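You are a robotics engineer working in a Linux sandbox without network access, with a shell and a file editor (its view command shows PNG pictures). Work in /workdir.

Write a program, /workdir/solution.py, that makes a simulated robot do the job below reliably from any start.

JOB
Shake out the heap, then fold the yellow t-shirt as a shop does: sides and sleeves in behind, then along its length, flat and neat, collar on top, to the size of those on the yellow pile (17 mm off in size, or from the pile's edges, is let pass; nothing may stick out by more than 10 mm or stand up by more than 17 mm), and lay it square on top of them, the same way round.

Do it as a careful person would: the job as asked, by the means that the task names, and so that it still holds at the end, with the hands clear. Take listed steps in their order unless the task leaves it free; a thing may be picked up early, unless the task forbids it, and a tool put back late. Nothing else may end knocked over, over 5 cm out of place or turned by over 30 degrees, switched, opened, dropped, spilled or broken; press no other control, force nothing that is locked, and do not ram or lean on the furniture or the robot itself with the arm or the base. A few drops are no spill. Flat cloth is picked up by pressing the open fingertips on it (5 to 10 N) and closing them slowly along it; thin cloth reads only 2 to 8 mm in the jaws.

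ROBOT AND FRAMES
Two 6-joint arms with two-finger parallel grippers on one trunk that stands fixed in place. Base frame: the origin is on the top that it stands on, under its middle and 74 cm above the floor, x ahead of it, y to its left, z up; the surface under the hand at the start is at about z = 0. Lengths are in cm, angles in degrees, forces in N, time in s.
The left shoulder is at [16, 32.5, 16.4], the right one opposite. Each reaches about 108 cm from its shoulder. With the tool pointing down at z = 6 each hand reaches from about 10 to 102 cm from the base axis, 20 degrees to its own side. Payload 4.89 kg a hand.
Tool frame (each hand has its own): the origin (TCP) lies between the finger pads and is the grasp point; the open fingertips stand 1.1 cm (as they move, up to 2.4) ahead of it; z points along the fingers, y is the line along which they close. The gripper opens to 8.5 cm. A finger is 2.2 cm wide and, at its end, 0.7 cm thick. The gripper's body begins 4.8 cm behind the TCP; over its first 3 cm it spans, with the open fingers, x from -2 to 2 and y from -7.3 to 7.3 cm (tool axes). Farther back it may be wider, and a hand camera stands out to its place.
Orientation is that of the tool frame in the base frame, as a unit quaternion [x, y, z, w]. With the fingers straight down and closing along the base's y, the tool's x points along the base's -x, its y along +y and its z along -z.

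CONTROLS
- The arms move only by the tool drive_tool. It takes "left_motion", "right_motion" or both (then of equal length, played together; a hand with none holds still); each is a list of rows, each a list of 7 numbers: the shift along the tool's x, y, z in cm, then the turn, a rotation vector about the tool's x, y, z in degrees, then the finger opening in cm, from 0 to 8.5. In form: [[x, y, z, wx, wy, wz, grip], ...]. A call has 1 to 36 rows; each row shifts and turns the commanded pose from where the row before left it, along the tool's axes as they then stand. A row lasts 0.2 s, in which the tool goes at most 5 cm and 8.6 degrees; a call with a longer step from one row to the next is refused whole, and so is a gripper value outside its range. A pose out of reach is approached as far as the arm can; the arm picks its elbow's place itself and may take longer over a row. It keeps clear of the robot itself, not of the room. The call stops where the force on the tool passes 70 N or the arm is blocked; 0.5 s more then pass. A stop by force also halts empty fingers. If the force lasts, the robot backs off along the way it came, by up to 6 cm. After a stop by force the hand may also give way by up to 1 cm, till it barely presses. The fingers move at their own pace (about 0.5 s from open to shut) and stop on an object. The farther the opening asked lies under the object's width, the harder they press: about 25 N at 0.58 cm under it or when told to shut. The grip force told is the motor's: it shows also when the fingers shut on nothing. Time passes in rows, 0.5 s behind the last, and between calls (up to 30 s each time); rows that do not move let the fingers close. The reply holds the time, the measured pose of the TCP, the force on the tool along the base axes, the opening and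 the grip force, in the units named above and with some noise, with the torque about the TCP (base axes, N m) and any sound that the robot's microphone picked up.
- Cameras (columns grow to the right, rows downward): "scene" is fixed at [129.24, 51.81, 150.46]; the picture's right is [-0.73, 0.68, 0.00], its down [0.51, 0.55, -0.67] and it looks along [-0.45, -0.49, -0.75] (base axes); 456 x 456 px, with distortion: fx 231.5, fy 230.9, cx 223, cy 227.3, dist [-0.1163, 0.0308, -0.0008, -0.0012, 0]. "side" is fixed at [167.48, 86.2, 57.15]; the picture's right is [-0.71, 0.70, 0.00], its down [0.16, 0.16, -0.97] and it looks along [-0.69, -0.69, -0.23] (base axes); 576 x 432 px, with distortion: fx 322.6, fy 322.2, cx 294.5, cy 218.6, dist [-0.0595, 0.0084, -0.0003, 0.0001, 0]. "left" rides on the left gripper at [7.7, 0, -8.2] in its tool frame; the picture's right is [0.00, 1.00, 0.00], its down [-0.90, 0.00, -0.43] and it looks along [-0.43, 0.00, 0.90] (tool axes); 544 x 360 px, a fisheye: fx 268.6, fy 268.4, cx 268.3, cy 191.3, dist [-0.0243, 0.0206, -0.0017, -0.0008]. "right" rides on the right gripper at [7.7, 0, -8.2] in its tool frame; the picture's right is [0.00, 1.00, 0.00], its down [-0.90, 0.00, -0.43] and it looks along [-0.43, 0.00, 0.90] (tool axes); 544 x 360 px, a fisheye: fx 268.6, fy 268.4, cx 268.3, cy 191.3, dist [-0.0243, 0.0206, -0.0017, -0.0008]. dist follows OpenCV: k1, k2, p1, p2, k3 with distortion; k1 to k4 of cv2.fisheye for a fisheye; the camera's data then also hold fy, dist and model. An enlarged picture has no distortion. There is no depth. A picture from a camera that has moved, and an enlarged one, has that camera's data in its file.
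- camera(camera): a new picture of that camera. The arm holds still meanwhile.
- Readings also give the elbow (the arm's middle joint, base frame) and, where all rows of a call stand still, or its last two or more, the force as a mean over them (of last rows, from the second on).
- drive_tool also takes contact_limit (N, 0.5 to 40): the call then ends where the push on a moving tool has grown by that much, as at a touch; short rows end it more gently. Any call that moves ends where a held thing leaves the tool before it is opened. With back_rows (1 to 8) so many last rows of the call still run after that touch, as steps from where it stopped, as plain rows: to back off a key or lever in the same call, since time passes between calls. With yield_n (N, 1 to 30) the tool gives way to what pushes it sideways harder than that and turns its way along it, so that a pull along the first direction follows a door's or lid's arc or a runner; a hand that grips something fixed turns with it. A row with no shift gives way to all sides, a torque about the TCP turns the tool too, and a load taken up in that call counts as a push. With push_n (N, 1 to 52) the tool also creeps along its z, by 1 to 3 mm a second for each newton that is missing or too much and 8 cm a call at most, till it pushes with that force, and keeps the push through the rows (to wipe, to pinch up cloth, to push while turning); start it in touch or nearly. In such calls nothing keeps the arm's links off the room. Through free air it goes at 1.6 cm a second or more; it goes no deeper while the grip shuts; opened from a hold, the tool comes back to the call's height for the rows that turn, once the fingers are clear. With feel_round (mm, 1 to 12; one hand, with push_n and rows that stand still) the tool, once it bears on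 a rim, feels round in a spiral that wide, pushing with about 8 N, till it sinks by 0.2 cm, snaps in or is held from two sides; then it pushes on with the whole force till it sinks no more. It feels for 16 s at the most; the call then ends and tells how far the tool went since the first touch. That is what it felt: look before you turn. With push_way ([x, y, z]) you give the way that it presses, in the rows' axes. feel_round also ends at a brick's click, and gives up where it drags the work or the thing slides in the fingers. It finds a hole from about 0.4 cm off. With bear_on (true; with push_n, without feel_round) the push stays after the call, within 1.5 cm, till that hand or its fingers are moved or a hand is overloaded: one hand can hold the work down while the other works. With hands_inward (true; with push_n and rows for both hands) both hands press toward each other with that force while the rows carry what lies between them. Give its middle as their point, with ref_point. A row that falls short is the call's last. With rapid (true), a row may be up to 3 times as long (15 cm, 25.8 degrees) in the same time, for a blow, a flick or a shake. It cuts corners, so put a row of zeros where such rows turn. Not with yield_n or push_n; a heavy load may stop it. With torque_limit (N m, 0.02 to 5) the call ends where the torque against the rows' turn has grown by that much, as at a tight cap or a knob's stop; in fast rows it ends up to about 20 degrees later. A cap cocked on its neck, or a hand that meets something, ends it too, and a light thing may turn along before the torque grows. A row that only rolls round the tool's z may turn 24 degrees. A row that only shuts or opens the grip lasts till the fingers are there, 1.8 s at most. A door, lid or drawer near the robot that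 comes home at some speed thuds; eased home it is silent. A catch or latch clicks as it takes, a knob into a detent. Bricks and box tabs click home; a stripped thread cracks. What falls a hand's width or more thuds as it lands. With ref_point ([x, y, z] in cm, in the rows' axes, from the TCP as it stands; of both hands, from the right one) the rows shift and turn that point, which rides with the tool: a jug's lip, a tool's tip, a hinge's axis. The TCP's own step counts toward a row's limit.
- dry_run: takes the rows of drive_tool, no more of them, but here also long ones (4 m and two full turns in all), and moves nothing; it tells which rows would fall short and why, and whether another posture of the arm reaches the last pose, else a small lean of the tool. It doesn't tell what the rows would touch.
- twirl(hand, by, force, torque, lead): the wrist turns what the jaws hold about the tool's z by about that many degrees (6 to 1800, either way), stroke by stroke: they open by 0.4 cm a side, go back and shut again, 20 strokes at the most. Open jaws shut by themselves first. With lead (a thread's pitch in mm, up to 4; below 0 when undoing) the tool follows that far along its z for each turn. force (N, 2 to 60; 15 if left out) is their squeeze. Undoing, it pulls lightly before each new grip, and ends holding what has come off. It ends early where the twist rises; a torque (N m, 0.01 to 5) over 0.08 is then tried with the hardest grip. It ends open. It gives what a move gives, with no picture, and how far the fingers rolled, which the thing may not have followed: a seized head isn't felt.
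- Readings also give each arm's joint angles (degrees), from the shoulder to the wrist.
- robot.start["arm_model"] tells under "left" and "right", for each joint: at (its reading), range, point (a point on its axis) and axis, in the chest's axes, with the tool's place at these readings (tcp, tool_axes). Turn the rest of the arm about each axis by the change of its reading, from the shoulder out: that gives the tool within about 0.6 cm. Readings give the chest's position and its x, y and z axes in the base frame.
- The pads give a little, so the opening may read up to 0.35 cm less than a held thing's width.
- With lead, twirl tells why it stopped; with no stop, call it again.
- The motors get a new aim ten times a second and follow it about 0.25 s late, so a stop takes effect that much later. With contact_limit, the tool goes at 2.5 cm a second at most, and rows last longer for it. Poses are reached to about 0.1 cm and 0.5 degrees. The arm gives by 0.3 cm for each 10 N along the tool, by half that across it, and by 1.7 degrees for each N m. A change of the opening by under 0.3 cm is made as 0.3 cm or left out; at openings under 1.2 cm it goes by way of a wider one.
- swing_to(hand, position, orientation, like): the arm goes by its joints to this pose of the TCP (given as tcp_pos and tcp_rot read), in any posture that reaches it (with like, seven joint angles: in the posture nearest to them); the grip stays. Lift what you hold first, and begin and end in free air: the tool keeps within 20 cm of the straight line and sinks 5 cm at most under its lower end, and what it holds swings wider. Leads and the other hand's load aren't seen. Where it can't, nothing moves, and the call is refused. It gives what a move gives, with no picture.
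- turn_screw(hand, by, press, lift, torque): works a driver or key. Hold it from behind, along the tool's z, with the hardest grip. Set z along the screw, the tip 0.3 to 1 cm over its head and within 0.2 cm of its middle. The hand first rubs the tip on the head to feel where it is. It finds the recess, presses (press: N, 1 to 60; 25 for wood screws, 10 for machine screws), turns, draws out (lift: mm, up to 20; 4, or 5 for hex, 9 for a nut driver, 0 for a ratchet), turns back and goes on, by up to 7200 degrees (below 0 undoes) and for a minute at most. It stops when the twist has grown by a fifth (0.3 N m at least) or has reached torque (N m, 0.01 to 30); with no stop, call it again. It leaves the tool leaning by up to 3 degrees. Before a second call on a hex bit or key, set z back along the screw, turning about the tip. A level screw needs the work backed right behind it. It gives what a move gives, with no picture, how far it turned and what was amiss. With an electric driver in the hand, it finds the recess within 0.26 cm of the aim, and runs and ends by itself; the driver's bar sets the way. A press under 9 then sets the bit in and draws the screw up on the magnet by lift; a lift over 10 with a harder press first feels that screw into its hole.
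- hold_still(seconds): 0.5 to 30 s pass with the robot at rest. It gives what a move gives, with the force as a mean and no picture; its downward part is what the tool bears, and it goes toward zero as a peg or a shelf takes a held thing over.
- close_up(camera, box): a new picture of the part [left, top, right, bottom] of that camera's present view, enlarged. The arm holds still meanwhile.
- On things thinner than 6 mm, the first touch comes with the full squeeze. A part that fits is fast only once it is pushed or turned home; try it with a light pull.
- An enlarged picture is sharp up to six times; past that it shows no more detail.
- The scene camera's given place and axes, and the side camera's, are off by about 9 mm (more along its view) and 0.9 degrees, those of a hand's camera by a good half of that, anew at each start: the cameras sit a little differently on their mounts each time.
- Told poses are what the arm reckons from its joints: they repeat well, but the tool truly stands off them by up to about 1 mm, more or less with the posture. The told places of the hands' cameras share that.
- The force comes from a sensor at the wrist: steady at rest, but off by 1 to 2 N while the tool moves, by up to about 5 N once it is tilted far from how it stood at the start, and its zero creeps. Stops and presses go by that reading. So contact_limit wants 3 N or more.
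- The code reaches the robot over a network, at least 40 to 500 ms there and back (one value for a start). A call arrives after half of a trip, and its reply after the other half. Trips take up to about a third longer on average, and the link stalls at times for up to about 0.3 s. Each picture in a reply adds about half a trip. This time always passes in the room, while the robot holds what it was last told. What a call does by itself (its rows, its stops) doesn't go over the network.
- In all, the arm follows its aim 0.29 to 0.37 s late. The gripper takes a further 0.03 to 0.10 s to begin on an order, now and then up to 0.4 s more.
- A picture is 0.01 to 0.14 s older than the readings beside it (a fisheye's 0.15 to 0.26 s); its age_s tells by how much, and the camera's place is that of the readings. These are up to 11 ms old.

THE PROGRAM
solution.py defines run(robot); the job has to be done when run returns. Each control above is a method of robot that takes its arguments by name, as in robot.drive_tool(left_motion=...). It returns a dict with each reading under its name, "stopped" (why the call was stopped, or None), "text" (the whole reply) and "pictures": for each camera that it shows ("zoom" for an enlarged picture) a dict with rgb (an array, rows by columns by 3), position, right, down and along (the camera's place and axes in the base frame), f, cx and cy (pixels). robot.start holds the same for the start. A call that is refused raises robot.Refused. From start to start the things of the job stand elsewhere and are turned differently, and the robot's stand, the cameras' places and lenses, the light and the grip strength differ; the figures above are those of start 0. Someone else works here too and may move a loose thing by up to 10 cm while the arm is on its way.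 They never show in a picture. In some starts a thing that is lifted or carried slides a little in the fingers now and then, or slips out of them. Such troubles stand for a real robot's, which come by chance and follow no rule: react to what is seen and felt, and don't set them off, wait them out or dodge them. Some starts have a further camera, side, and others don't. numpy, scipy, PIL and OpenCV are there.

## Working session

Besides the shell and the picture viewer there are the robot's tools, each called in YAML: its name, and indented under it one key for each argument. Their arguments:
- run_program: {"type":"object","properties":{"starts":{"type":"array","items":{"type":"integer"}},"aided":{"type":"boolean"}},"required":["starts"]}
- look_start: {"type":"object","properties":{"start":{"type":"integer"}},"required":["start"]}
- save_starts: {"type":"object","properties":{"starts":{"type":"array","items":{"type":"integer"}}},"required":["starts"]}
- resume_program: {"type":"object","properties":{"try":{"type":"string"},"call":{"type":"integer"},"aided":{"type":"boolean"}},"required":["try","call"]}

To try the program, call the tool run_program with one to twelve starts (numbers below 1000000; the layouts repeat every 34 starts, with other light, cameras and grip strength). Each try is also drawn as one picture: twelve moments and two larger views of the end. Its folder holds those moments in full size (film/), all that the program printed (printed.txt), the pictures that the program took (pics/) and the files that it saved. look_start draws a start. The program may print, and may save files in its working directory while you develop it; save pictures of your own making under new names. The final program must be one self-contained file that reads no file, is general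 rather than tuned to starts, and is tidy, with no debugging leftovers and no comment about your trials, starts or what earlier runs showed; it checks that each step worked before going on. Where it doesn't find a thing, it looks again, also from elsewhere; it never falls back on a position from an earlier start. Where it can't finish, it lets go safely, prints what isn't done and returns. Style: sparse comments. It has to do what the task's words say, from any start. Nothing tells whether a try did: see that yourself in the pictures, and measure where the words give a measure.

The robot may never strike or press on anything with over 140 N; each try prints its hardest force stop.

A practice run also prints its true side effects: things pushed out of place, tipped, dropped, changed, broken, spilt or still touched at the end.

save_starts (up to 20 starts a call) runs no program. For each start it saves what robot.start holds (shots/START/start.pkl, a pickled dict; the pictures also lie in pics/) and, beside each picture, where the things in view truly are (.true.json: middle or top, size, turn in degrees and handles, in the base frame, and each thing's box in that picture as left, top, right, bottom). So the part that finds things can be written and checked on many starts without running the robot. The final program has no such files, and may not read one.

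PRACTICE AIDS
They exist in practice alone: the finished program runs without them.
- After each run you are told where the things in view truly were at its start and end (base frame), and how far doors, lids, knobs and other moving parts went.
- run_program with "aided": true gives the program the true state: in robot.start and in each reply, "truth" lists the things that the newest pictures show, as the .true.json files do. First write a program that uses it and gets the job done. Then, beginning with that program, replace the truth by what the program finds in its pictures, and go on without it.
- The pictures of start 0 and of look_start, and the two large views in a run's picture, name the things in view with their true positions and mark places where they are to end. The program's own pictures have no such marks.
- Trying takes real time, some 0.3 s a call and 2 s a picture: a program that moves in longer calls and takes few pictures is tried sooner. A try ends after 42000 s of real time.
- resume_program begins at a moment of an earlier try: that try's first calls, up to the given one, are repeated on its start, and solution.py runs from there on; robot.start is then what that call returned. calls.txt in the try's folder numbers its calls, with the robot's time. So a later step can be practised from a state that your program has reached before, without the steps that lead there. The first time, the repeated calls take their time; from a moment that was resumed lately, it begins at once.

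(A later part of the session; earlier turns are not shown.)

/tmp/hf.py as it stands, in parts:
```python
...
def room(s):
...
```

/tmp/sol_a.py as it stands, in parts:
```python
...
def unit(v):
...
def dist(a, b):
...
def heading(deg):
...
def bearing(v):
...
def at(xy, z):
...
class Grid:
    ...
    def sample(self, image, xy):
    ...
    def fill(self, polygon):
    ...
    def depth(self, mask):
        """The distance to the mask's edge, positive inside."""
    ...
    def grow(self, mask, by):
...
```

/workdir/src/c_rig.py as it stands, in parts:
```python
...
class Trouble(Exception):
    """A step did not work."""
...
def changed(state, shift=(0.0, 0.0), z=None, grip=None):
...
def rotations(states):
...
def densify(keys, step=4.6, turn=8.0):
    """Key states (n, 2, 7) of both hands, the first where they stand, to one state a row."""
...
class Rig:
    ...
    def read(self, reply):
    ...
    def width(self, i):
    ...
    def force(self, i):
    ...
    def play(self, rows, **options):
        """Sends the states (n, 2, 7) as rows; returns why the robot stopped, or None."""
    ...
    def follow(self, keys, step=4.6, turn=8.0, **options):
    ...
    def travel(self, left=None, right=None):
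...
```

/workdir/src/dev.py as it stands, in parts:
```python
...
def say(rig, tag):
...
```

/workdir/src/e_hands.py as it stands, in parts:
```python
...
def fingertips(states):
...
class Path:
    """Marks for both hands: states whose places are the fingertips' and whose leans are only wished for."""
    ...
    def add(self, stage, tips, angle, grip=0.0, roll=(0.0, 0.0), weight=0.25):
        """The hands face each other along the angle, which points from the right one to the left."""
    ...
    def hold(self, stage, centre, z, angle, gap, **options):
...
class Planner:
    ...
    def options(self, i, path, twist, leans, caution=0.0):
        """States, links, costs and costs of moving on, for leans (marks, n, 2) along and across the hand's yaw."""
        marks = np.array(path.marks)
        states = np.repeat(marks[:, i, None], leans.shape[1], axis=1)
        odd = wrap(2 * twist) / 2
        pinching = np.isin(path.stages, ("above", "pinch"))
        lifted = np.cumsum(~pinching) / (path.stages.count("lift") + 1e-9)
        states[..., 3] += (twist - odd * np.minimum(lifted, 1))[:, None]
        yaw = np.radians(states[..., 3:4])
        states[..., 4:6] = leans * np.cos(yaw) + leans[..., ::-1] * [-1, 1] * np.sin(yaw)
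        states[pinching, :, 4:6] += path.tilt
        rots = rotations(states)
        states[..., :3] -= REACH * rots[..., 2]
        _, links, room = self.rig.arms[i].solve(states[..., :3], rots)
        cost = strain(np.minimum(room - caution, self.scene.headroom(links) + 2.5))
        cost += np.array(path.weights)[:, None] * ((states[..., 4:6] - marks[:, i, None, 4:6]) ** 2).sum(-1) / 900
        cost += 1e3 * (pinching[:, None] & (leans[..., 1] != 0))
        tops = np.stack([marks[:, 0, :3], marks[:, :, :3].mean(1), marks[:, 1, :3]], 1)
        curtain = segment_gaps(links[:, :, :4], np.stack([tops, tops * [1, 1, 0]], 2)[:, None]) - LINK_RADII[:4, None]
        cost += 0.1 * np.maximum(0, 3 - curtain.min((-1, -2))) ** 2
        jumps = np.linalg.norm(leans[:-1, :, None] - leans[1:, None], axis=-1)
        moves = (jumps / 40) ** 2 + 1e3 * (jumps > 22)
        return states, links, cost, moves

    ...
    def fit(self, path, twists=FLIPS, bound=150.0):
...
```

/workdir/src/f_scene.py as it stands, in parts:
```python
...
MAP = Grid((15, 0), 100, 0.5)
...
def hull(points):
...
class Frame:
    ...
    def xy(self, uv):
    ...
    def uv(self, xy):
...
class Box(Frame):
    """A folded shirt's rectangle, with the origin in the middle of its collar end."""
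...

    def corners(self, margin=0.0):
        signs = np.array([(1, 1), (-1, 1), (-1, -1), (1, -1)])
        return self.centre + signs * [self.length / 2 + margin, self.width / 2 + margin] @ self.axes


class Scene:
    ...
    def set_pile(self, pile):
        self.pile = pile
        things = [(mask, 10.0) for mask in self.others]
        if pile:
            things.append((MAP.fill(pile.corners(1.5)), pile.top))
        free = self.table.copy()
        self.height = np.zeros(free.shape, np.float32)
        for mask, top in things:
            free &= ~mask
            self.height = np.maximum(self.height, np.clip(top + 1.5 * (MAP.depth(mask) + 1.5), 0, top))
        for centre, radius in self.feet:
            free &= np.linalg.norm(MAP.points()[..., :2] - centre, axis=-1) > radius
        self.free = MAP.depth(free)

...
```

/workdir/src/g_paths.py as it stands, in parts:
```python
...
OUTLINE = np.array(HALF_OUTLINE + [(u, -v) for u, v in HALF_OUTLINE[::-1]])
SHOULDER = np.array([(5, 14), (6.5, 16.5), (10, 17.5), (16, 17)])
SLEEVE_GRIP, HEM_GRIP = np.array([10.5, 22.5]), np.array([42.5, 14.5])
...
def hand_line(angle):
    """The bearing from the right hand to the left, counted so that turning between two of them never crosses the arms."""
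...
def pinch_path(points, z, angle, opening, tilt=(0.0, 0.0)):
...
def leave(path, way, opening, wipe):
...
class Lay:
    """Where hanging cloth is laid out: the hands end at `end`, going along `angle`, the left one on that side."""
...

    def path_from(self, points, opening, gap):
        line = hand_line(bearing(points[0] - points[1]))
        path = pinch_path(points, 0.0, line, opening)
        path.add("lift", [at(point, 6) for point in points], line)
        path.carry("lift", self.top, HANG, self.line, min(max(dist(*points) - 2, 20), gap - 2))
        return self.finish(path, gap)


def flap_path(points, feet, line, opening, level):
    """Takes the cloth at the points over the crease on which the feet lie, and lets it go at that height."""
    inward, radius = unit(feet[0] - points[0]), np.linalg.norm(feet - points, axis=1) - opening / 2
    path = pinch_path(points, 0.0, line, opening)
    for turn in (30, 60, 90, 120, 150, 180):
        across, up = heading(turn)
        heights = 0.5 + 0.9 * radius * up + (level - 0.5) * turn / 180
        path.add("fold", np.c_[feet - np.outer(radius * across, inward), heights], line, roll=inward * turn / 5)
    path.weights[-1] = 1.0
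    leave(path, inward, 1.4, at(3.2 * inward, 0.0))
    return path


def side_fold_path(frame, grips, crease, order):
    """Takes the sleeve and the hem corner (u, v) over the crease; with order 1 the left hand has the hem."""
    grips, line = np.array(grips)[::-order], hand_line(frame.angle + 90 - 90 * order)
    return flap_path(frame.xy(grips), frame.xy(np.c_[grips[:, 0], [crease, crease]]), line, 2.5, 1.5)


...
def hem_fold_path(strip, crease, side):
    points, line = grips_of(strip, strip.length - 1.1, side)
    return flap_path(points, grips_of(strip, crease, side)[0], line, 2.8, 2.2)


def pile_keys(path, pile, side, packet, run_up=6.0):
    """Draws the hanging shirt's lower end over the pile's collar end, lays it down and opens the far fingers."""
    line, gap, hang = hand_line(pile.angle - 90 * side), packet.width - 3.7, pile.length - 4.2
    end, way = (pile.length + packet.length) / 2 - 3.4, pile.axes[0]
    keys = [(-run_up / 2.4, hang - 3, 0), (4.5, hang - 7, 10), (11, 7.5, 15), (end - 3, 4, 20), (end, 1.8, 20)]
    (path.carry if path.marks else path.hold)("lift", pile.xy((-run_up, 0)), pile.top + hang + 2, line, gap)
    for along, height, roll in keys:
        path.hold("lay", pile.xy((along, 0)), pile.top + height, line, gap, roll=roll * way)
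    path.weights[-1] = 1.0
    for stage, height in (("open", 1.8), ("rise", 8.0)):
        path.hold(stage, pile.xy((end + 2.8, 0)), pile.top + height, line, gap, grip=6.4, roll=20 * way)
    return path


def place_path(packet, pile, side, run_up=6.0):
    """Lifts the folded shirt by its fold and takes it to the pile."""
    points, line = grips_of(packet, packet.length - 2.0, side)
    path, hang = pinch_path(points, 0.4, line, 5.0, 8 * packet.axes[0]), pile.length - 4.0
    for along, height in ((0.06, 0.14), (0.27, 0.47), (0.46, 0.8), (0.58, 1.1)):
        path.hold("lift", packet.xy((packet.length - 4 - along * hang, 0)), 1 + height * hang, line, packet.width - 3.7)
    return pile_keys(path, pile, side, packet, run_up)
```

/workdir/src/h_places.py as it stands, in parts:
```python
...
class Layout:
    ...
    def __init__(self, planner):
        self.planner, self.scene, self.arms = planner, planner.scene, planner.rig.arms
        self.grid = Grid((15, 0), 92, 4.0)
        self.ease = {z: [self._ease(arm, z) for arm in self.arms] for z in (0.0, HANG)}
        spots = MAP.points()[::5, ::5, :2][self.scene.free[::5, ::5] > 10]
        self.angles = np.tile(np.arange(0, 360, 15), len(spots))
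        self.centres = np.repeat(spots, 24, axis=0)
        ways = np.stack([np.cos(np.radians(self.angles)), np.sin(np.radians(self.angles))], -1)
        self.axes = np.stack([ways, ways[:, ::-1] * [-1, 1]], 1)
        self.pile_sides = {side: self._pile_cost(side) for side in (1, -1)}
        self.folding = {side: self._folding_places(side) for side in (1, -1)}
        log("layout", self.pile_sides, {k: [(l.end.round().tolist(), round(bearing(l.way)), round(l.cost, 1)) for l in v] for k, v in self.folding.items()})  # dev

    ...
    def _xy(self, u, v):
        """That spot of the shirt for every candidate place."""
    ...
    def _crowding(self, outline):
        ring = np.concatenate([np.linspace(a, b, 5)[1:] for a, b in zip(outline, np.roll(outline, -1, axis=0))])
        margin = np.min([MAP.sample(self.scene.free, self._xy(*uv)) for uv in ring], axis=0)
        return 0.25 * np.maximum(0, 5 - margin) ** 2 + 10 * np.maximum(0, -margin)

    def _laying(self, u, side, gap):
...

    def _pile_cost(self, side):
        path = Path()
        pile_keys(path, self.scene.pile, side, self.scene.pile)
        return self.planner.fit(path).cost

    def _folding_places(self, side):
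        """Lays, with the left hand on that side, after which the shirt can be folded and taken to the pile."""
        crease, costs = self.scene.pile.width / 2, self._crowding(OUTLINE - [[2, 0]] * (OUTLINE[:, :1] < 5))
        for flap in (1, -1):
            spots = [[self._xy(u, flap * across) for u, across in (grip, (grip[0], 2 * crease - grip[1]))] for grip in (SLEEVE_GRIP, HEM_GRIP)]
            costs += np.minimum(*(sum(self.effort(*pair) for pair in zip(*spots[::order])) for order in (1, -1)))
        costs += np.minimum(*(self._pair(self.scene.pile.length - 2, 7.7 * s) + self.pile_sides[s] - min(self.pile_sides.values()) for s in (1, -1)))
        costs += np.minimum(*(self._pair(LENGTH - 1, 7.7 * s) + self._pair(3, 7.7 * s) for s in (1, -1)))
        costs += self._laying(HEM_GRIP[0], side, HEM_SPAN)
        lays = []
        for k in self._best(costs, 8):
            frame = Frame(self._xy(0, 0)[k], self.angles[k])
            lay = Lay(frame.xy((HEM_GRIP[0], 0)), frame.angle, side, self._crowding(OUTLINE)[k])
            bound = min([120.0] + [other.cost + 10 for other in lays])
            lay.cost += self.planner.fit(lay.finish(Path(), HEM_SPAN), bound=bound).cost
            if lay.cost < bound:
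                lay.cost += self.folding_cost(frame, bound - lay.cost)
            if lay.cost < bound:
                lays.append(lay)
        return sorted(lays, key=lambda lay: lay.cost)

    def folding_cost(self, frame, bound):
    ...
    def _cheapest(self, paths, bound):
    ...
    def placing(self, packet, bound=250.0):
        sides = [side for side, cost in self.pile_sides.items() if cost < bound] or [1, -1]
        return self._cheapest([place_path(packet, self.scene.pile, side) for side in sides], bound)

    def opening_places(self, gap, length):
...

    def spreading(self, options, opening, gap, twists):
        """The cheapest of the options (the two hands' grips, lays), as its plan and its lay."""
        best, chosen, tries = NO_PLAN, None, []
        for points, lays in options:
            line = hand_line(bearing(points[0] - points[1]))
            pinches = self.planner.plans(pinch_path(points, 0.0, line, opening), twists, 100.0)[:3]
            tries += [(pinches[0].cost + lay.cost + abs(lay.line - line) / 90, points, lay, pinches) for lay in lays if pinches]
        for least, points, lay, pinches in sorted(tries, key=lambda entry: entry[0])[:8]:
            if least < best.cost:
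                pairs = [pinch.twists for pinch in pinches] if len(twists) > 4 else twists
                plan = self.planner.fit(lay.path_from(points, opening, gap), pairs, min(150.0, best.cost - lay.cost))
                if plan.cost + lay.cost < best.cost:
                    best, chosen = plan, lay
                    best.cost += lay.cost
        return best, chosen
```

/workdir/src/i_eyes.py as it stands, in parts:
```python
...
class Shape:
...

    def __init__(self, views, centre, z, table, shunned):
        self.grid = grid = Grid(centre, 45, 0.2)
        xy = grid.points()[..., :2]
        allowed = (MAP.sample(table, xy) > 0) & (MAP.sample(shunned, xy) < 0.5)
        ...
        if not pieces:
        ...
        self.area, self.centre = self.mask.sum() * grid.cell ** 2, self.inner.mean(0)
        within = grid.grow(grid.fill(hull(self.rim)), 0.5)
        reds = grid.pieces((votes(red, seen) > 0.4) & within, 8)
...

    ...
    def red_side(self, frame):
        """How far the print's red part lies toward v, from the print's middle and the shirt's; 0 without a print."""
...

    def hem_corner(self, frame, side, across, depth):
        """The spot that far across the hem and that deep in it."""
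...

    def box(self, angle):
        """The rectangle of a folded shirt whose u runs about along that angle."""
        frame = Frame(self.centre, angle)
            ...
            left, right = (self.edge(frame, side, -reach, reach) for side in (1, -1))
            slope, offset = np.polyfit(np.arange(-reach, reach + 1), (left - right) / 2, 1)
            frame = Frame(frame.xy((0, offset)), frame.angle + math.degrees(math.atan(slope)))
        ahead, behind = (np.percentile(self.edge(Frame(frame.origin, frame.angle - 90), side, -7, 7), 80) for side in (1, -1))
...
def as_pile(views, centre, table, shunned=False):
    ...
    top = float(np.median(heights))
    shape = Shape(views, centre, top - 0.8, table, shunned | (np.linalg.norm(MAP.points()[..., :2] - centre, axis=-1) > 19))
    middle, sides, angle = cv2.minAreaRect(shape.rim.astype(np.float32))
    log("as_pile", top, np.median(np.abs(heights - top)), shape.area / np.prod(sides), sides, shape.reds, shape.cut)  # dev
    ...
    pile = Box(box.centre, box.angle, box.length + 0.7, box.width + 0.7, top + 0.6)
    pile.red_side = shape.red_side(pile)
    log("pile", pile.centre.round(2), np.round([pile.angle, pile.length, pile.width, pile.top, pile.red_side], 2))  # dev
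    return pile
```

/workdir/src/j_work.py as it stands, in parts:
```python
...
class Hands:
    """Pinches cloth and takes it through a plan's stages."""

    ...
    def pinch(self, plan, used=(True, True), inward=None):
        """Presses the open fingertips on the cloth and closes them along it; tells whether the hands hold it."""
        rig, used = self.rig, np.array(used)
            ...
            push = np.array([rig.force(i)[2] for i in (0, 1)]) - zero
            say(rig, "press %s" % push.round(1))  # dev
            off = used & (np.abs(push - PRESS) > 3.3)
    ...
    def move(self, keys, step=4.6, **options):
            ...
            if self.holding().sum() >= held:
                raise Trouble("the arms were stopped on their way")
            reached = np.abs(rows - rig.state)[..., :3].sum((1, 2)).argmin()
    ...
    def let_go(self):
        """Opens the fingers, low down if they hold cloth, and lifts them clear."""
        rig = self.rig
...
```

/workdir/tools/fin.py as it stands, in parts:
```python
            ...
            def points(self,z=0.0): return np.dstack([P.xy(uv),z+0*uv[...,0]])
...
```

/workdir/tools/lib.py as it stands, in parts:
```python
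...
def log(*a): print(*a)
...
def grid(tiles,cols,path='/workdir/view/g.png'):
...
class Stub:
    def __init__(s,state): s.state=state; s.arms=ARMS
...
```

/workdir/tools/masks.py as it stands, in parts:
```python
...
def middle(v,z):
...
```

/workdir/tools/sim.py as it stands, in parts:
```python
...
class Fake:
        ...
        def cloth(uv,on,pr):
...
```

View /workdir/start0/pics/000_side.png

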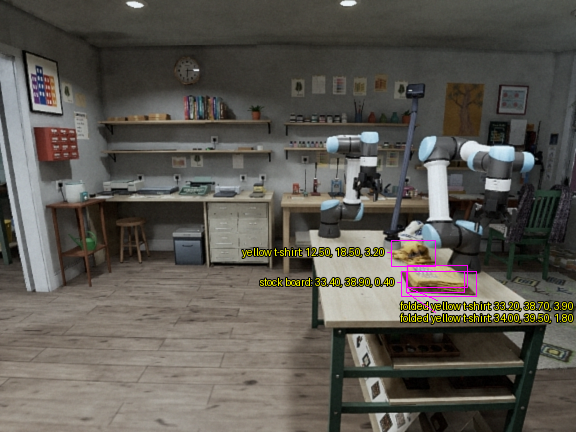

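```bash
cd /workdir; python - <<'EOF'
import re
def sub(f,a,b,n=1):
    s=open(f).read(); assert s.count(a)>=1,(f,a); open(f,'w').write(s.replace(a,b) if n==0 else s.replace(a,b,n))
# paths
f='src/g_paths.py'
sub(f,'''    def path_from(self, points, opening, gap):
        line = hand_line(bearing(points[0] - points[1]))
        path = pinch_path(points, 0.0, line, opening)
        path.add("lift", [at(point, 6) for point in points], line)
''','''    def path_from(self, points, z, opening, gap):
        line = hand_line(bearing(points[0] - points[1]))
        path = pinch_path(points, z, line, opening)
        path.add("lift", [at(point, 6 + 5 * z) for point in points], line)
''')
sub(f,'def flap_path(points, feet, line, opening, level):','def flap_path(points, feet, line, opening, level, slack):')
sub(f,'leave(path, inward, 1.4, at(3.2 * inward, 0.0))','leave(path, inward, slack, at((3 * slack - 1) * inward, 0.0))')
sub(f,'line, 2.5, 1.5)','line, 2.5, 1.5, 1.4)')
sub(f,'line, 2.8, 2.2)','line, 2.8, 2.2, 1.6)')
sub(f,'''def pile_keys(path, pile, side, packet, run_up=6.0):''','''def pile_keys(path, pile, side, packet, run_up):''')
sub(f,'''def place_path(packet, pile, side, run_up=6.0):''','''def place_path(packet, pile, side, run_up):''')
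sub(f,'''    for stage, height in (("open", 1.8), ("rise", 8.0)):
        path.hold(stage, pile.xy((end + 2.8, 0)), pile.top + height, line, gap, grip=6.4, roll=20 * way)''','''    for stage, height in (("open", 2.7), ("rise", 8.0)):
        path.hold(stage, pile.xy((end + 2.8, 0)), pile.top + height, line, gap, grip=6.4, roll=20 * way)''')
# scene
f='src/f_scene.py'
sub(f,'''    def corners(self, margin=0.0):''','''    def narrowed(self, by):
        return Box(self.centre, self.angle, self.length, self.width - by, self.top)

    def corners(self, margin=0.0):''')
sub(f,'''        for centre, radius in self.feet:
            free &=''','''        self.apart = MAP.depth(free | ~self.table)
        for centre, radius in self.feet:
            free &=''')
f='src/e_hands.py'
sub(f,'''        cost += 1e3 * (pinching[:, None] & (leans[..., 1] != 0))
''','''        cost += 1e3 * (pinching[:, None] & (leans[..., 1] != 0))
        cost += (15 * (marks[:, i, 2] < 3) * np.maximum(0, 2.5 - MAP.sample(self.scene.apart, marks[:, i, :2])))[:, None]
''')
# places
f='src/h_places.py'
sub(f,'''        self.pile_sides = {side: self._pile_cost(side) for side in (1, -1)}
''','''        self.pile_ways = {side: self._pile_way(side) for side in (1, -1)}
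        self.pile_sides = {side: way[0] for side, way in self.pile_ways.items()}
''')
sub(f,'log("layout", self.pile_sides,','log("layout", self.pile_ways,')
sub(f,'''        margin = np.min([MAP.sample(self.scene.free, self._xy(*uv)) for uv in ring], axis=0)
        return 0.25 * np.maximum(0, 5 - margin) ** 2 + 10 * np.maximum(0, -margin)
''','''        margin, apart = (np.min([MAP.sample(room, self._xy(*uv)) for uv in ring], axis=0) for room in (self.scene.free, self.scene.apart))
        return 0.25 * (np.maximum(0, 5 - margin) ** 2 + np.maximum(0, 6 - apart) ** 2) + 10 * np.maximum(0, -margin)
''')
sub(f,'''    def _pile_cost(self, side):
        path = Path()
        pile_keys(path, self.scene.pile, side, self.scene.pile)
        return self.planner.fit(path).cost
''','''    def _pile_way(self, side):
        """The cost of laying the shirt on the pile, with the run-up and the narrowing of the hold that it takes."""
        pile, best = self.scene.pile, (np.inf, 6.0, 0.0)
        for extra, run_up, narrower in ((0, 6.0, 0.0), (4, 3.0, 0.0), (12, 3.0, 2.0), (20, 3.0, 4.0)):
            if extra < best[0]:
                packet = Box(pile.centre, pile.angle, pile.length - 0.5, pile.width - narrower)
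                best = min(best, (extra + self.planner.fit(pile_keys(Path(), pile, side, packet, run_up)).cost, run_up, narrower))
        return best
''')
sub(f,'''            lay = Lay(frame.xy((HEM_GRIP[0], 0)), frame.angle, side, self._crowding(OUTLINE)[k])
''','''            lay = Lay(frame.xy((HEM_GRIP[0] - 1.3, 0)), frame.angle, side, crowding[k])
''')
sub(f,'''            if lay.cost < bound:
                lay.cost += self.folding_cost(frame, bound - lay.cost)
''','''            if lay.cost < bound:
                again = pinch_path(frame.xy(HEM_GRIP * [[1, side], [1, -side]]), 0.0, lay.line, 2.7)
                lay.cost += min(25.0, self.planner.fit(again, bound=25.0).cost)
                lay.cost += self.folding_cost(frame, bound - lay.cost)
''')
sub(f,'''        crease, costs = self.scene.pile.width / 2, self._crowding(OUTLINE - [[2, 0]] * (OUTLINE[:, :1] < 5))
''','''        crease, crowding = self.scene.pile.width / 2, self._crowding(OUTLINE - [[2, 0]] * (OUTLINE[:, :1] < 5))
        costs = crowding.copy()
''')
sub(f,'''        return self._cheapest([place_path(packet, self.scene.pile, side) for side in sides], bound)
''','''        ways = [(side, *self.pile_ways[side][1:]) for side in sides]
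        return self._cheapest([place_path(packet.narrowed(by), self.scene.pile, side, run_up) for side, run_up, by in ways], bound)
''')
sub(f,'def spreading(self, options, opening, gap, twists):','def spreading(self, options, opening, gap, twists, z=0.0):')
sub(f,'pinch_path(points, 0.0, line, opening), twists, 100.0)','pinch_path(points, z, line, opening), twists, 100.0)')
sub(f,'lay.path_from(points, opening, gap)','lay.path_from(points, z, opening, gap)')
# eyes
f='src/i_eyes.py'
sub(f,'def __init__(self, views, centre, z, table, shunned):','def __init__(self, views, centre, z, table, shunned, border=-0.5):')
sub(f,'within = grid.grow(grid.fill(hull(self.rim)), 0.5)','within = grid.grow(grid.fill(hull(self.rim)), -border)')
sub(f,'''axis=-1) > 19))
''','''axis=-1) > 19), 2.0)
''')
sub(f,'''    def box(self, angle):
        """The rectangle of a folded shirt whose u runs about along that angle."""''','''    def box(self, angle, exact=False):
        """The rectangle of a folded shirt whose u runs along that angle, about or exactly."""''')
sub(f,'''            slope, offset = np.polyfit(np.arange(-reach, reach + 1), (left - right) / 2, 1)
''','''            middle = (left - right) / 2
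            slope, offset = (0.0, np.median(middle[reach:])) if exact else np.polyfit(np.arange(-reach, reach + 1), middle, 1)
''')
sub(f,'''    def hem_corner(self''','''    def lies_flat(self, frame):
        """Whether the shirt lies face down at its full length, with both shoulders and sleeves out."""
        u, v = frame.uv(self.rim).T
        tucked = -self.grid.sample(self.depth, frame.xy(np.concatenate([SHOULDER, SHOULDER * [1, -1]]))).min()
        log("   tucked", round(tucked, 1), "top", u.min().round(1), "reach", v.max().round(1), v.min().round(1))  # dev
        return self.red is None and u.min() < 2.2 and tucked < 2.5 and min(v.max(), -v.min()) > 18

    def hem_corner(self''')
sub(f,'''    pile.red_side = shape.red_side(pile)
''','''    pile.red_side, pile.red = shape.red_side(pile), pile.uv(shape.red)
''')
EOF
cat tools/fin.py tools/lib.py; grep -h -E "^(hem|plan|gap|start|strip|box|side|stack|TROUBLE)" runs/014_start17/log.txt | cut -c1-230
```

```text
"""fin.py RUN starts: final views with the true pile outline, relief and side snaps"""
import sys; ARGS=sys.argv[1:]; sys.argv=sys.argv[:1]
exec(open('/workdir/tools/masks.py').read())
run=ARGS[0]; T=[]; PX=330
for s in ARGS[1:]:
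    P=pile_of(s); row=[]
    for k,V,d in looks(run,s,['final']):
        g=Grid((11.45,0),16.5,33/PX); uv=g.points()[...,:2]
        class GG(Grid):
            def points(self,z=0.0): return np.dstack([P.xy(uv),z+0*uv[...,0]])
        gg=GG((11.45,0),16.5,33/PX); H=relief(V,gg,np.arange(0,12,.2))
        im=cv2.remap(V[0].rgb,V[0].pixels(gg.points(6.5)).astype('f4'),None,1)
        hm=cv2.applyColorMap(np.clip((H-4.5)*255/6,0,255).astype('u1'),cv2.COLORMAP_JET)[...,::-1].copy()
        for I in (im,hm): cv2.polylines(I,[g.cells(P.uv(P.corners())).round().astype('i4')],True,(0,0,255) if I is im else (255,255,255))
        ins=(abs(uv[...,0]-11.45)<9.5)&(abs(uv[...,1])<7.5)
        print(s,k,'relief p10/50/90/99',np.percentile(H[ins],[10,50,90,99]).round(1))
        row+=[label(im,f'{s} k{k}'),hm]
    for f in sorted(glob.glob(f'runs/{run}_start{s}/k*side-*.pkl')):
        im=ld(f)['pic']['rgb']; row.append(label(cv2.resize(im,(PX,int(PX*im.shape[0]/im.shape[1])))[:PX],f.split('side-')[1][:-4]))
    T+=row+[np.zeros((PX,PX,3),'u1')]*(-len(row)%5)
grid(T,5)
import glob,pickle,re,sys,os,json,time
for _f in sorted(glob.glob('/workdir/src/[a-y]_*.py')): exec(compile(open(_f).read(),_f,'exec'))
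def ld(f): return pickle.load(open(f,'rb'))
def log(*a): print(*a)
def keep(*a): pass
np.set_printoptions(linewidth=200,suppress=True,precision=2)
def grid(tiles,cols,path='/workdir/view/g.png'):
    h=max(t.shape[0] for t in tiles);w=max(t.shape[1] for t in tiles);out=[]
    for t in tiles:
        if t.ndim==2: t=np.dstack([t]*3)
        o=np.zeros((h,w,3),'u1');o[:t.shape[0],:t.shape[1]]=t;out.append(o)
    while len(out)%cols: out.append(np.zeros((h,w,3),'u1'))
    cv2.imwrite(path,np.vstack([np.hstack(out[i:i+cols]) for i in range(0,len(out),cols)])[...,::-1])
def label(t,s,y=14,c=(255,0,0)):
    t=np.ascontiguousarray(t); cv2.putText(t,str(s),(3,y),0,0.5,c,1,cv2.LINE_AA); return t
class Stub:
    def __init__(s,state): s.state=state; s.arms=ARMS
ARMS=[Arm(ld('/workdir/shots/2/start.pkl'),h) for h in HANDS]
def mkview(d,errors=None):
    i=HANDS.index(d['cam']); v=View(d['pic'],i); v.hide(*blockers(ARMS,d['state'],i))
    if errors is not None: v.remount(errors[i])
    return v
SURVEYS=[0,1,2,9,12,15,17,18,20,27,28,32]
def survey(s): 
    D=[dict(ld(f),cam='left' if 'left' in f else 'right') for f in sorted(glob.glob(f'/workdir/runs/006_start{s}/k*t[0-3].pkl'))]
    return [mkview(d) for d in D],{t['name']+str(t['centre'][2]>3 and 'folded' in t['name']):t for d in D for t in d['truth']}
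def draw(S,V,z=0.3,half=32,px=320):
    g=Grid(S.centre,half,2*half/px); im=V.flat(g,z)[0].copy()
    for c,ar in S.reds: cv2.circle(im,tuple(int(x) for x in g.cells(c)),int((ar/3.14)**.5/g.cell),(0,0,255),1)
    cv2.polylines(im,[g.cells(S.rim).round().astype('i4')],True,(0,130,0)); return g,im
start 17 ['H', 'hold', 'sym']
hem tucked 28.0 [ 13.6 -32.4] 41.1 miss 1.38 top 28.4 reach 7.2 -16.8 armpits [0. 0.] face 1 0.0
plan tips 4.9 (0, 30) lay [ 46. -21.] -75 1 pinch [[[39.5, -2.0, 2.4, -59.1, -5.1, 8.6, 0.0], [50.5, -20.4, 2.4, 150.9, 8.7, -4.9, 0.0]]]
gap 45.4
hem tucked 9.3 [ 48.5 -36.9] 101.7 miss 0.23 top 12.2 reach 23.3 -23.8 armpits [20.4 21.1] face 1 0.0
plan hem 6.5 (0, 0) lay [ 58. -10.] -30 1 pinch [[[26.7, 1.7, 2.4, 12.5, -9.8, -2.2, 0.0], [53.7, 7.7, 2.4, 192.5, 9.8, 2.2, 0.0]]]
gap 29.6
hem tucked -0.0 [22.6  8.2] 331.9 miss 0.23 top 0.6 reach 21.2 -20.1 armpits [17.7 18.1] face 1 0.0
side 1 frame [22.6  8.2] 331.9 edge [ 7.4 12.5 16.4 18.3 20.  21.1 20.6 19.2 17.7 15.9 15.9 15.9 16.  15.9
side 1 frame [23.1  8.4] 332.1 edge [6.8 8.9 8.8 8.8 8.8 8.8 8.8 8.8 8.8 8.8 9.  9.1 9.  9.2 9.3 9.3 9.3 9.4
side -1 frame [22.7  7.6] 333.3 edge [ 9.1 13.4 17.6 19.7 19.8 19.5 19.2 19.1 18.2 16.2 16.1 16.  15.9 15.7
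side -1 frame [23.1  8.4] 331.4 edge [8.5 8.8 8.9 9.1 9.1 9.3 9.2 9.1 9.1 9.1 9.  9.  9.  9.1 9.2 9.2 9.2 9.2
strip [22.9  8.1] 331.9 [17.5 17.7 17.8 17.9 17.9 17.7 17.6 17.7 17.7 17.8 17.8 18.  18.1 18.4
hem fold 1.7 [[[64.1, -5.7, 2.4, -118.1, 4.7, 8.8, 0.0], [57.3, -18.4, 2.4, 61.9, -2.4, -4.4, 0.0]]] [[30.9, 12.1, 4.6, -118.1, -8.5, 15.9, 0.0], [23.5, -0.6, 4.3, 61.9, -31.2, 5.3, 0.0]]
box [23.6  7.6] [335.4  22.   18.2]
stack [23.6  7.6] [335.4  22.   18.2] 10.9 [[[45.2, 5.9, 2.8, -114.6, 11.4, 5.8, 0.0], [39.0, -7.6, 2.8, 65.4, 3.1, -12.4, 0.0]]] [[34.8, -39.4, 9.3, -72.4, 3.2, 6.3, 0.0], [38.4, -52.8, 9.2, 107.6, -9.5, -3.0, 0.0]]
TROUBLE the folded shirt is out of reach
```

```bash
cd /workdir; grep -n "pile_ways\|narrowed\|lies_flat" src/*.py | cut -c1-150; cat tools/masks.py | head -40; grep -n STYLE src/*.py | cut -c1-100
```

```text
src/f_scene.py:107:    def narrowed(self, by):
src/h_places.py:17:        self.pile_ways = {side: self._pile_way(side) for side in (1, -1)}
src/h_places.py:18:        self.pile_sides = {side: way[0] for side, way in self.pile_ways.items()}
src/h_places.py:20:        log("layout", self.pile_ways, {k: [(l.end.round().tolist(), round(bearing(l.way)), round(l.cost, 1)) for l in v] for k, v i
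src/h_places.py:123:        ways = [(side, *self.pile_ways[side][1:]) for side in sides]
src/h_places.py:124:        return self._cheapest([place_path(packet.narrowed(by), self.scene.pile, side, run_up) for side, run_up, by in ways], bound
src/i_eyes.py:171:    def lies_flat(self, frame):
exec(open('/workdir/tools/scn.py').read())
def table(run,s):
    for l in open(f'runs/{run}_start{s}/log.txt'):
        if l.startswith('table'): return MAP.depth(MAP.fill(np.array(eval(l[l.index('[['):]))))
def looks(run,s,tags):
    F=[f for f in sorted(glob.glob(f'runs/{run}_start{s}/k*.pkl')) if f.split('_')[-1][:-4] in tags]
    for a,b in zip(F[::2],F[1::2]):
        D=[ld(a),ld(b)]; yield int(os.path.basename(a)[1:4]),[mkview(d,d['errors']) for d in D],D[0]
def middle(v,z):
    r=v.rays(np.array(v.rgb.shape[1::-1])/2); return (v.place+r*(z-v.place[2])/r[2])[:2]
def pile_of(s):
    P=truth(int(s)%34)['pile']; return Box(np.array(P['centre'][:2]),P['yaw']+270,22.9,18.9,5)
def shapes(run,s):
    tb=table(run,s); pile=pile_of(s)
    for k,V,d in looks(run,s,['shirt']):
        for v in V: v.cover(np.array([at(q,h) for q in pile.corners(1.2) for h in (0,5)]))
        yield k,V,Shape(V,middle(V[0],.5),.5,tb,tb<0)
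if __name__=='__main__' and len(sys.argv)>2:
    T=[]
    for s in sys.argv[2:]:
        for k,V,S in shapes(sys.argv[1],s):
            g,im=draw(S,V[0],.5,30,220); T.append(label(im,f'{s} {k} {[a for c,a in S.reds]}'))
    grid(T,9)
src/dev.py:32:    STYLE[:] = VARIANTS.get(which(robot), STYLE); log("start", which(robot), STYLE)
src/dev.py:48:    if STYLE[0] == "H" or not t: return job.hands.holding().all()
src/dev.py:50:    log("NOT LIFTED", STYLE)
src/dev.py:55:    STYLE[1] = {"sym": "hold", "hold": "scoop", "scoop": "hold"}[STYLE[1]]
src/dev.py:59:    pile = job.scene.pile; STYLE[1] = STYLE[2]
src/j_work.py:58:            rows[..., 4:6] -= share * (STYLE[1] == "scoop") * (rolls - rolls[0])[:,
src/j_work.py:60:            inner = REACH * rots[..., 2] + (gaps[:, None] / 2 * np.sign(rots[0, :, 
src/j_work.py:67:        log("scoop", STYLE[1], share)  # dev
src/j_work.py:302:            crease = max(self.scene.pile.length + 0.8 * (STYLE[0] == 'F'), box.len
```

```bash
cd /workdir; cat runs/01[234]_*/log.txt | grep -E "^(moved|released|shaken|pinched|stretched|press)" | sed -E 's/.* r:\[[^]]*\] F\[[^]]*\] w[-0-9.]+ ?//' | sed -E 's/[0-9.]+/N/g' | sort | uniq -c | sort -rn | head; cat runs/01[234]_*/log.txt | grep -E "^moved" | grep -i -E "left the|no longer|slip" | cut -c1-260 | head -20
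```

```text
   1003 
     66 stopped in row N (right hand): the force on the tool changed by as much as was asked; the commanded pose now lies on the row's line, as far along as the tool got
     51 stopped in row N (left hand): the force on the tool changed by as much as was asked; the commanded pose now lies on the row's line, as far along as the tool got
      1 stopped in row N (right hand): the held thing left the tool; the commanded pose is now the measured one
      1 stopped in row N (left hand): the force on the tool passed its limit at N N (the readings are from after the stop); the commanded pose is now the measured one
      1 stopped in row N (left hand): the arm was blocked (arm near the other arm); the commanded pose is now the measured one
```

```bash
cd /workdir; mv src/j_work.py old/j_work_014b.py; cat > src/j_hands.py <<'EOF'


# ---------------------------------------------------------------- carrying out plans

PRESS, STIFFNESS = 7.3, 33.0


class Hands:
    """Pinches cloth and takes it through a plan's stages."""

    def __init__(self, rig):
        self.rig = rig

    def holding(self, least=0.1):
        return np.array([least < self.rig.width(i) < 2.2 and self.rig.state[i, 6] == 0 for i in (0, 1)])

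    def press(self, goal, used):
        """Presses the fingertips down; tells whether they met nothing well above the goal."""
        rig, level = self.rig, goal[:, 2].copy()
        zero = np.array([rig.force(i)[2] for i in (0, 1)])
        for _ in range(8):
            rig.follow([goal], contact_limit=12)
            push = np.array([rig.force(i)[2] for i in (0, 1)]) - zero
            say(rig, "press %s" % push.round(1))  # dev
            if ((push > 4) & (rig.state[:, 2] > level + 3)).any():
                return False
            off = used & (np.abs(push - PRESS) > 3.3)
            if not off.any():
                break
            heights = np.where(push < 1.5, np.minimum(goal[:, 2], rig.state[:, 2] - 0.3), rig.state[:, 2] + (push - PRESS) / STIFFNESS)
            goal = rig.state.copy()
            goal[off, 2] = np.maximum(heights, level - 0.8)[off]
        return True

    def pinch(self, plan, used=(True, True), inward=None, least=0.14):
        """Presses the open fingertips on the cloth and closes them along it; tells whether the hands hold it."""
        rig, used = self.rig, np.array(used)
        plan.states[:, ~used, 2] += 6
        rig.travel(*plan["above"][0])
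        plan.states[..., 3] += 360 * np.round((rig.state[:, 3] - plan.states[0, :, 3]) / 360)
        opening, goal = plan["above"][0, 0, 6], plan["pinch"][0]
        goal[:, 6] = opening
        goal[:, 2] += 0.4 * np.sin(np.radians(np.hypot(goal[:, 4], goal[:, 5]))) - 0.08
        if self.press(goal, used):
            rows = self.closing(opening) if inward is None else self.gathering(opening, inward)
            rows[-2::-2, :, :4] += [(*0.11 * heading(yaw), 0, 1.0) for yaw in rig.state[:, 3]]
            rig.play(rows)
            say(rig, "pinched")  # dev
            if self.holding(least)[used].all():
                return True
        self.let_go()
        return False

    def closing(self, opening):
        rows = np.repeat(self.rig.state[None], 4, axis=0)
        rows[..., 6] = opening * np.array([0.72, 0.45, 0.2, 0])[:, None]
        return rows

    def gathering(self, opening, inward):
        """Rows in which the inner finger stays put on the cloth while the outer one pushes its edge up."""
        gaps, across = np.linspace(opening, 0.8, 7), rotations(self.rig.state)[..., 1]
        rows = np.repeat(self.rig.state[None], len(gaps), axis=0)
        rows[..., :3] += (opening - np.r_[gaps[1:], 0.8])[:, None, None] / 2 * across * np.sign(across[:, :2] @ inward)[:, None]
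        rows[..., 6] = np.r_[gaps[:-1], 0][:, None]
        return rows

    def move(self, keys, step=4.6, firm=False):
        """Follows the keys; where the cloth slips out of a hand, it goes on or, if the hold has to be firm, back."""
        rig = self.rig
        way = rows = densify(np.concatenate([rig.state[None], keys]), step)
        for _ in range(4):
            stopped = rig.play(rows)
            say(rig, "moved")  # dev
            if stopped and "left the tool" not in stopped:
                break
            reached = np.abs(way - rig.state)[..., :3].sum((1, 2)).argmin()
            if firm and (stopped or not self.holding().all()):
                self.move(way[reached::-1])
                raise Trouble("the folded shirt slipped out of a hand")
            if np.abs(way[-1] - rig.state)[:, :3].max() < 1.5:
                return
            rows = densify(np.concatenate([rig.state[None], way[min(reached + 1, len(way) - 1):]]))
        raise Trouble("the arms were stopped on their way")

    def stretch(self, plan, most):
        """Moves the hands apart till the cloth is taut, and fits the rest of the plan to that."""
        rig, planned = self.rig, plan["stretch"][-1]
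        left, right = fingertips(planned)
        apart = np.array([[1], [-1]]) * np.r_[unit(left - right), 0, 0, 0, 0] / 2
        later = plan.states[np.flatnonzero(plan.stages == "stretch")[-1]:]
        widest = max([extra for extra in np.linspace(0, most, 7) if rig.room(planned + extra * apart) > 2.8], default=0)
        rig.follow([planned + widest * apart], contact_limit=4)
        say(rig, "stretched")  # dev
        extra = dist(*fingertips(rig.state)) - 0.9 - dist(left, right)
        log("gap", round(extra + dist(left, right), 1))  # dev
        later += max([share for share in (0.25, 0.5, 0.75, 1) if rig.room(later + share * extra * apart).min() > 2.5], default=0) * extra * apart

    def shake(self, plan):
        down, up = plan["shake"]
        self.move([up])
        self.rig.follow([down, down, up, up, down, down, up], step=14, turn=24, rapid=True)
        say(self.rig, "shaken")  # dev

    def lay_out(self, plan, stretch, shake):
        """Lifts the pinched cloth and lays it out; tells whether both hands held it to the end."""
        self.move(plan["lift"])
        if self.holding().all():
            self.stretch(plan, stretch)
        if shake and self.holding().all():
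            self.shake(plan)
        self.move(np.concatenate([plan["shake"][-1:], plan["lay"]]), step=3)
        held = self.holding().all()
        self.release(plan)
        return held

    def release(self, plan):
        """Parts the fingers a little and wipes them off the cloth."""
        opened = plan["open"][-1]
        self.rig.follow([opened, opened, plan["wipe"][-1], plan["rise"][-1]], step=1.2 * np.array([1, 1, 1, 3.8]))
        say(self.rig, "released")  # dev

    def withdraw(self, plan):
        """Draws the lower finger out from under the fold while the upper one lifts off it."""
        rig, opened = self.rig, plan["open"][-1]
        opened[:, 2] = rig.state[:, 2] + 2.8 * np.abs(rotations(opened)[:, 2, 1])
        rows = np.linspace(rig.state, opened, 9)[1:]
        rows[..., 6] = np.linspace(0.8, opened[:, 6], 8)
        rig.play(np.concatenate([rows, densify(np.array([opened, opened, plan["rise"][-1]]), 2.0)]))
        say(rig, "released")  # dev

    def let_go(self):
        """Opens the fingers, low down if they hold cloth, and lifts them clear."""
        rig = self.rig
        if self.holding().any():
            rig.follow([[changed(state, z=min(state[2], 15)) for state in rig.state]], contact_limit=8)
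        opened = np.array([changed(state, (0, 0, 0.3), grip=max(state[6], 4.0)) for state in rig.state])
        rig.follow([opened, [changed(state, z=max(state[2], 14)) for state in opened]], step=[0.11, 4.6])
EOF
python - <<'EOF'
exec(open('/workdir/tools/lib.py').read())
a=np.zeros((2,7)); b=a.copy(); b[:,2]=.1; b[:,6]=1.4
print(densify(np.array([a,b]),.06)[:,0]); print(densify(np.array([a,b,b]),1.2)[:,0])
EOF
python tools/fin.py 014 17 2>&1 | tail -3; grep -E "^(pile|as_pile)" runs/014_start*/log.txt | cut -c1-220
```

```text
[[0.   0.   0.05 0.   0.   0.   0.7 ]
 [0.   0.   0.1  0.   0.   0.   1.4 ]]
[[0.  0.  0.1 0.  0.  0.  1.4]
 [0.  0.  0.1 0.  0.  0.  1.4]]
17 30 relief p10/50/90/99 [5.7 7.5 8.1 8.5]
runs/014_start0/log.txt:as_pile 4.370971076190472 0.19929154962301254 0.9243785484964717 (18.4866943359375, 22.27904510498047) [([36.8, 36.3], np.float64(31.4)), ([26.8, 47.0], np.float64(19.0))] 0.0
runs/014_start0/log.txt:pile [33.39 38.4 ] [309.81  22.74  18.91   4.97   2.83]
runs/014_start1/log.txt:as_pile 4.096171088516712 0.11407129094004631 0.9187478766027765 (18.51782989501953, 22.526016235351562) [([45.4, 33.5], np.float64(29.4)), ([30.7, 35.3], np.float64(11.3))] 0.0
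runs/014_start1/log.txt:pile [41.78 32.94] [345.82  22.81  18.89   4.7    2.84]
runs/014_start10/log.txt:as_pile 4.299850687384605 0.10954416543245316 0.9235399995955353 (18.48779296875, 22.31669044494629) [([45.7, 30.6], np.float64(30.5)), ([32.9, 38.3], np.float64(14.4))] 0.0
runs/014_start10/log.txt:pile [42.1  31.96] [317.81  22.79  18.85   4.9    2.89]
runs/014_start10/log.txt:as_pile 4.22383283264935 0.11981144919991493 0.9217428456659745 (18.55145263671875, 22.260080337524414) [([46.3, 30.3], np.float64(29.7)), ([34.4, 39.5], np.float64(17.0))] 0.0
runs/014_start10/log.txt:pile [42.32 31.96] [318.11  22.69  18.87   4.82   2.86]
runs/014_start13/log.txt:as_pile 4.337906591594219 0.12834151089191437 0.9234890386977443 (18.521846771240234, 22.26051902770996) [([37.8, 35.1], np.float64(29.6)), ([28.8, 46.9], np.float64(17.1))] 0.0
runs/014_start13/log.txt:pile [34.72 37.69] [301.45  22.69  18.91   4.94   2.8 ]
runs/014_start14/log.txt:as_pile 4.561183100566268 0.07363096717745066 0.9231627499536801 (22.073625564575195, 18.357458114624023) [([32.6, -52.9], np.float64(29.0)), ([45.3, -45.7], np.float64(17.5))] 0.0
runs/014_start14/log.txt:pile [ 35.48 -50.06] [204.22  22.59  18.69   5.16   2.83]
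runs/014_start14/log.txt:as_pile 4.451373320072889 0.0641188770532608 0.9217118606937291 (22.195470809936523, 18.418376922607422) [([32.3, -53.0], np.float64(29.0)), ([45.1, -45.4], np.float64(17.2))] 0.0
runs/014_start14/log.txt:pile [ 35.24 -49.99] [204.46  22.71  18.84   5.05   2.82]
runs/014_start17/log.txt:as_pile 4.532221898436546 0.08734824694693089 0.9246291358239045 (22.219791412353516, 18.418046951293945) [([41.2, -46.3], np.float64(28.2)), ([55.0, -40.7], np.float64(16.7))] 0.0
runs/014_start17/log.txt:pile [ 44.56 -43.73] [197.14  22.73  18.79   5.13   2.87]
runs/014_start17/log.txt:as_pile 4.451593015342951 0.06830895505845547 0.9184439562543396 (22.522930145263672, 18.530363082885742) [([41.3, -46.0], np.float64(31.0)), ([55.1, -40.2], np.float64(10.7))] 0.0
runs/014_start17/log.txt:pile [ 44.41 -43.71] [197.64  22.74  18.99   5.05   2.98]
runs/014_start2/log.txt:as_pile 4.748756303044502 0.08539754018420354 0.9326198083781451 (18.0, 21.799999237060547) [([29.6, -48.7], np.float64(28.4)), ([43.8, -46.5], np.float64(16.0))] 0.0
runs/014_start2/log.txt:pile [ 33.24 -47.23] [180.66  22.38  18.11   5.35   2.9 ]
runs/014_start2/log.txt:as_pile 4.456984391435981 0.08866680227220058 0.9307317761088268 (21.9999942779541, 18.399993896484375) [([29.6, -48.2], np.float64(29.8)), ([44.2, -46.5], np.float64(9.0))] 0.0
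runs/014_start2/log.txt:pile [ 33.17 -46.95] [181.39  22.61  18.52   5.06   2.94]
runs/014_start29/log.txt:as_pile 4.540210669860244 0.0712986420840025 0.9214192365266125 (22.237817764282227, 18.35205078125) [([39.9, -50.8], np.float64(28.1)), ([53.2, -44.1], np.float64(17.8))] 0.0
runs/014_start29/log.txt:pile [ 43.1  -48.05] [200.68  22.69  18.75   5.14   2.8 ]
runs/014_start29/log.txt:as_pile 4.47650461550802 0.09503521490842104 0.9199501606587571 (22.213302612304688, 18.505386352539062) [([39.7, -50.6], np.float64(29.6)), ([53.0, -44.0], np.float64(17.2))] 0.0
runs/014_start29/log.txt:pile [ 42.91 -47.95] [201.07  22.68  18.82   5.08   2.91]
runs/014_start3/log.txt:as_pile 4.466146698221564 0.13613061606884003 0.9253326734431893 (18.416048049926758, 22.13254165649414) [([37.7, 41.6], np.float64(31.2)), ([28.5, 53.0], np.float64(18.2))] 0.0
runs/014_start3/log.txt:pile [34.52 43.99] [303.83  22.66  18.78   5.07   2.75]
runs/014_start4/log.txt:as_pile 4.18674599006772 0.12131838127970695 0.9249002311484824 (18.519914627075195, 22.268571853637695) [([38.6, 37.8], np.float64(30.4)), ([24.7, 43.5], np.float64(11.9))] 0.0
runs/014_start4/log.txt:pile [34.67 38.47] [331.35  22.75  18.86   4.79   2.77]
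runs/014_start4/log.txt:as_pile 4.437309272587299 0.09600752405822277 0.9180757649258212 (18.260311126708984, 22.2114200592041) [([28.1, 35.8], np.float64(28.5)), ([38.9, 37.8], np.float64(27.8))] 0.0
runs/014_start4/log.txt:pile [34.81 38.38] [150.46  22.65  18.39   5.04   7.59]
runs/014_start7/log.txt:as_pile 4.317852094769478 0.08512241765856743 0.9248367394309811 (18.52699089050293, 22.298946380615234) [([44.7, 34.5], np.float64(30.9)), ([34.1, 45.0], np.float64(15.0))] 0.0
runs/014_start7/log.txt:pile [41.57 36.68] [303.83  22.78  18.9    4.92   2.84]
runs/014_start7/log.txt:as_pile 4.228778416290879 0.07808310724794865 0.9201970753496371 (18.290611267089844, 22.793699264526367) [([45.0, 36.2], np.float64(31.4)), ([33.9, 34.1], np.float64(17.4))] 0.0
runs/014_start7/log.txt:pile [41.68 38.37] [305.22  23.21  18.58   4.83   3.5 ]
runs/014_start8/log.txt:as_pile 4.3828260488808155 0.09401103761047125 0.9232440257174657 (18.328147888183594, 22.281906127929688) [([43.6, 31.8], np.float64(28.7)), ([28.9, 32.6], np.float64(10.3))] 0.0
runs/014_start8/log.txt:pile [39.97 30.99] [349.96  22.59  18.72   4.98   2.89]
```

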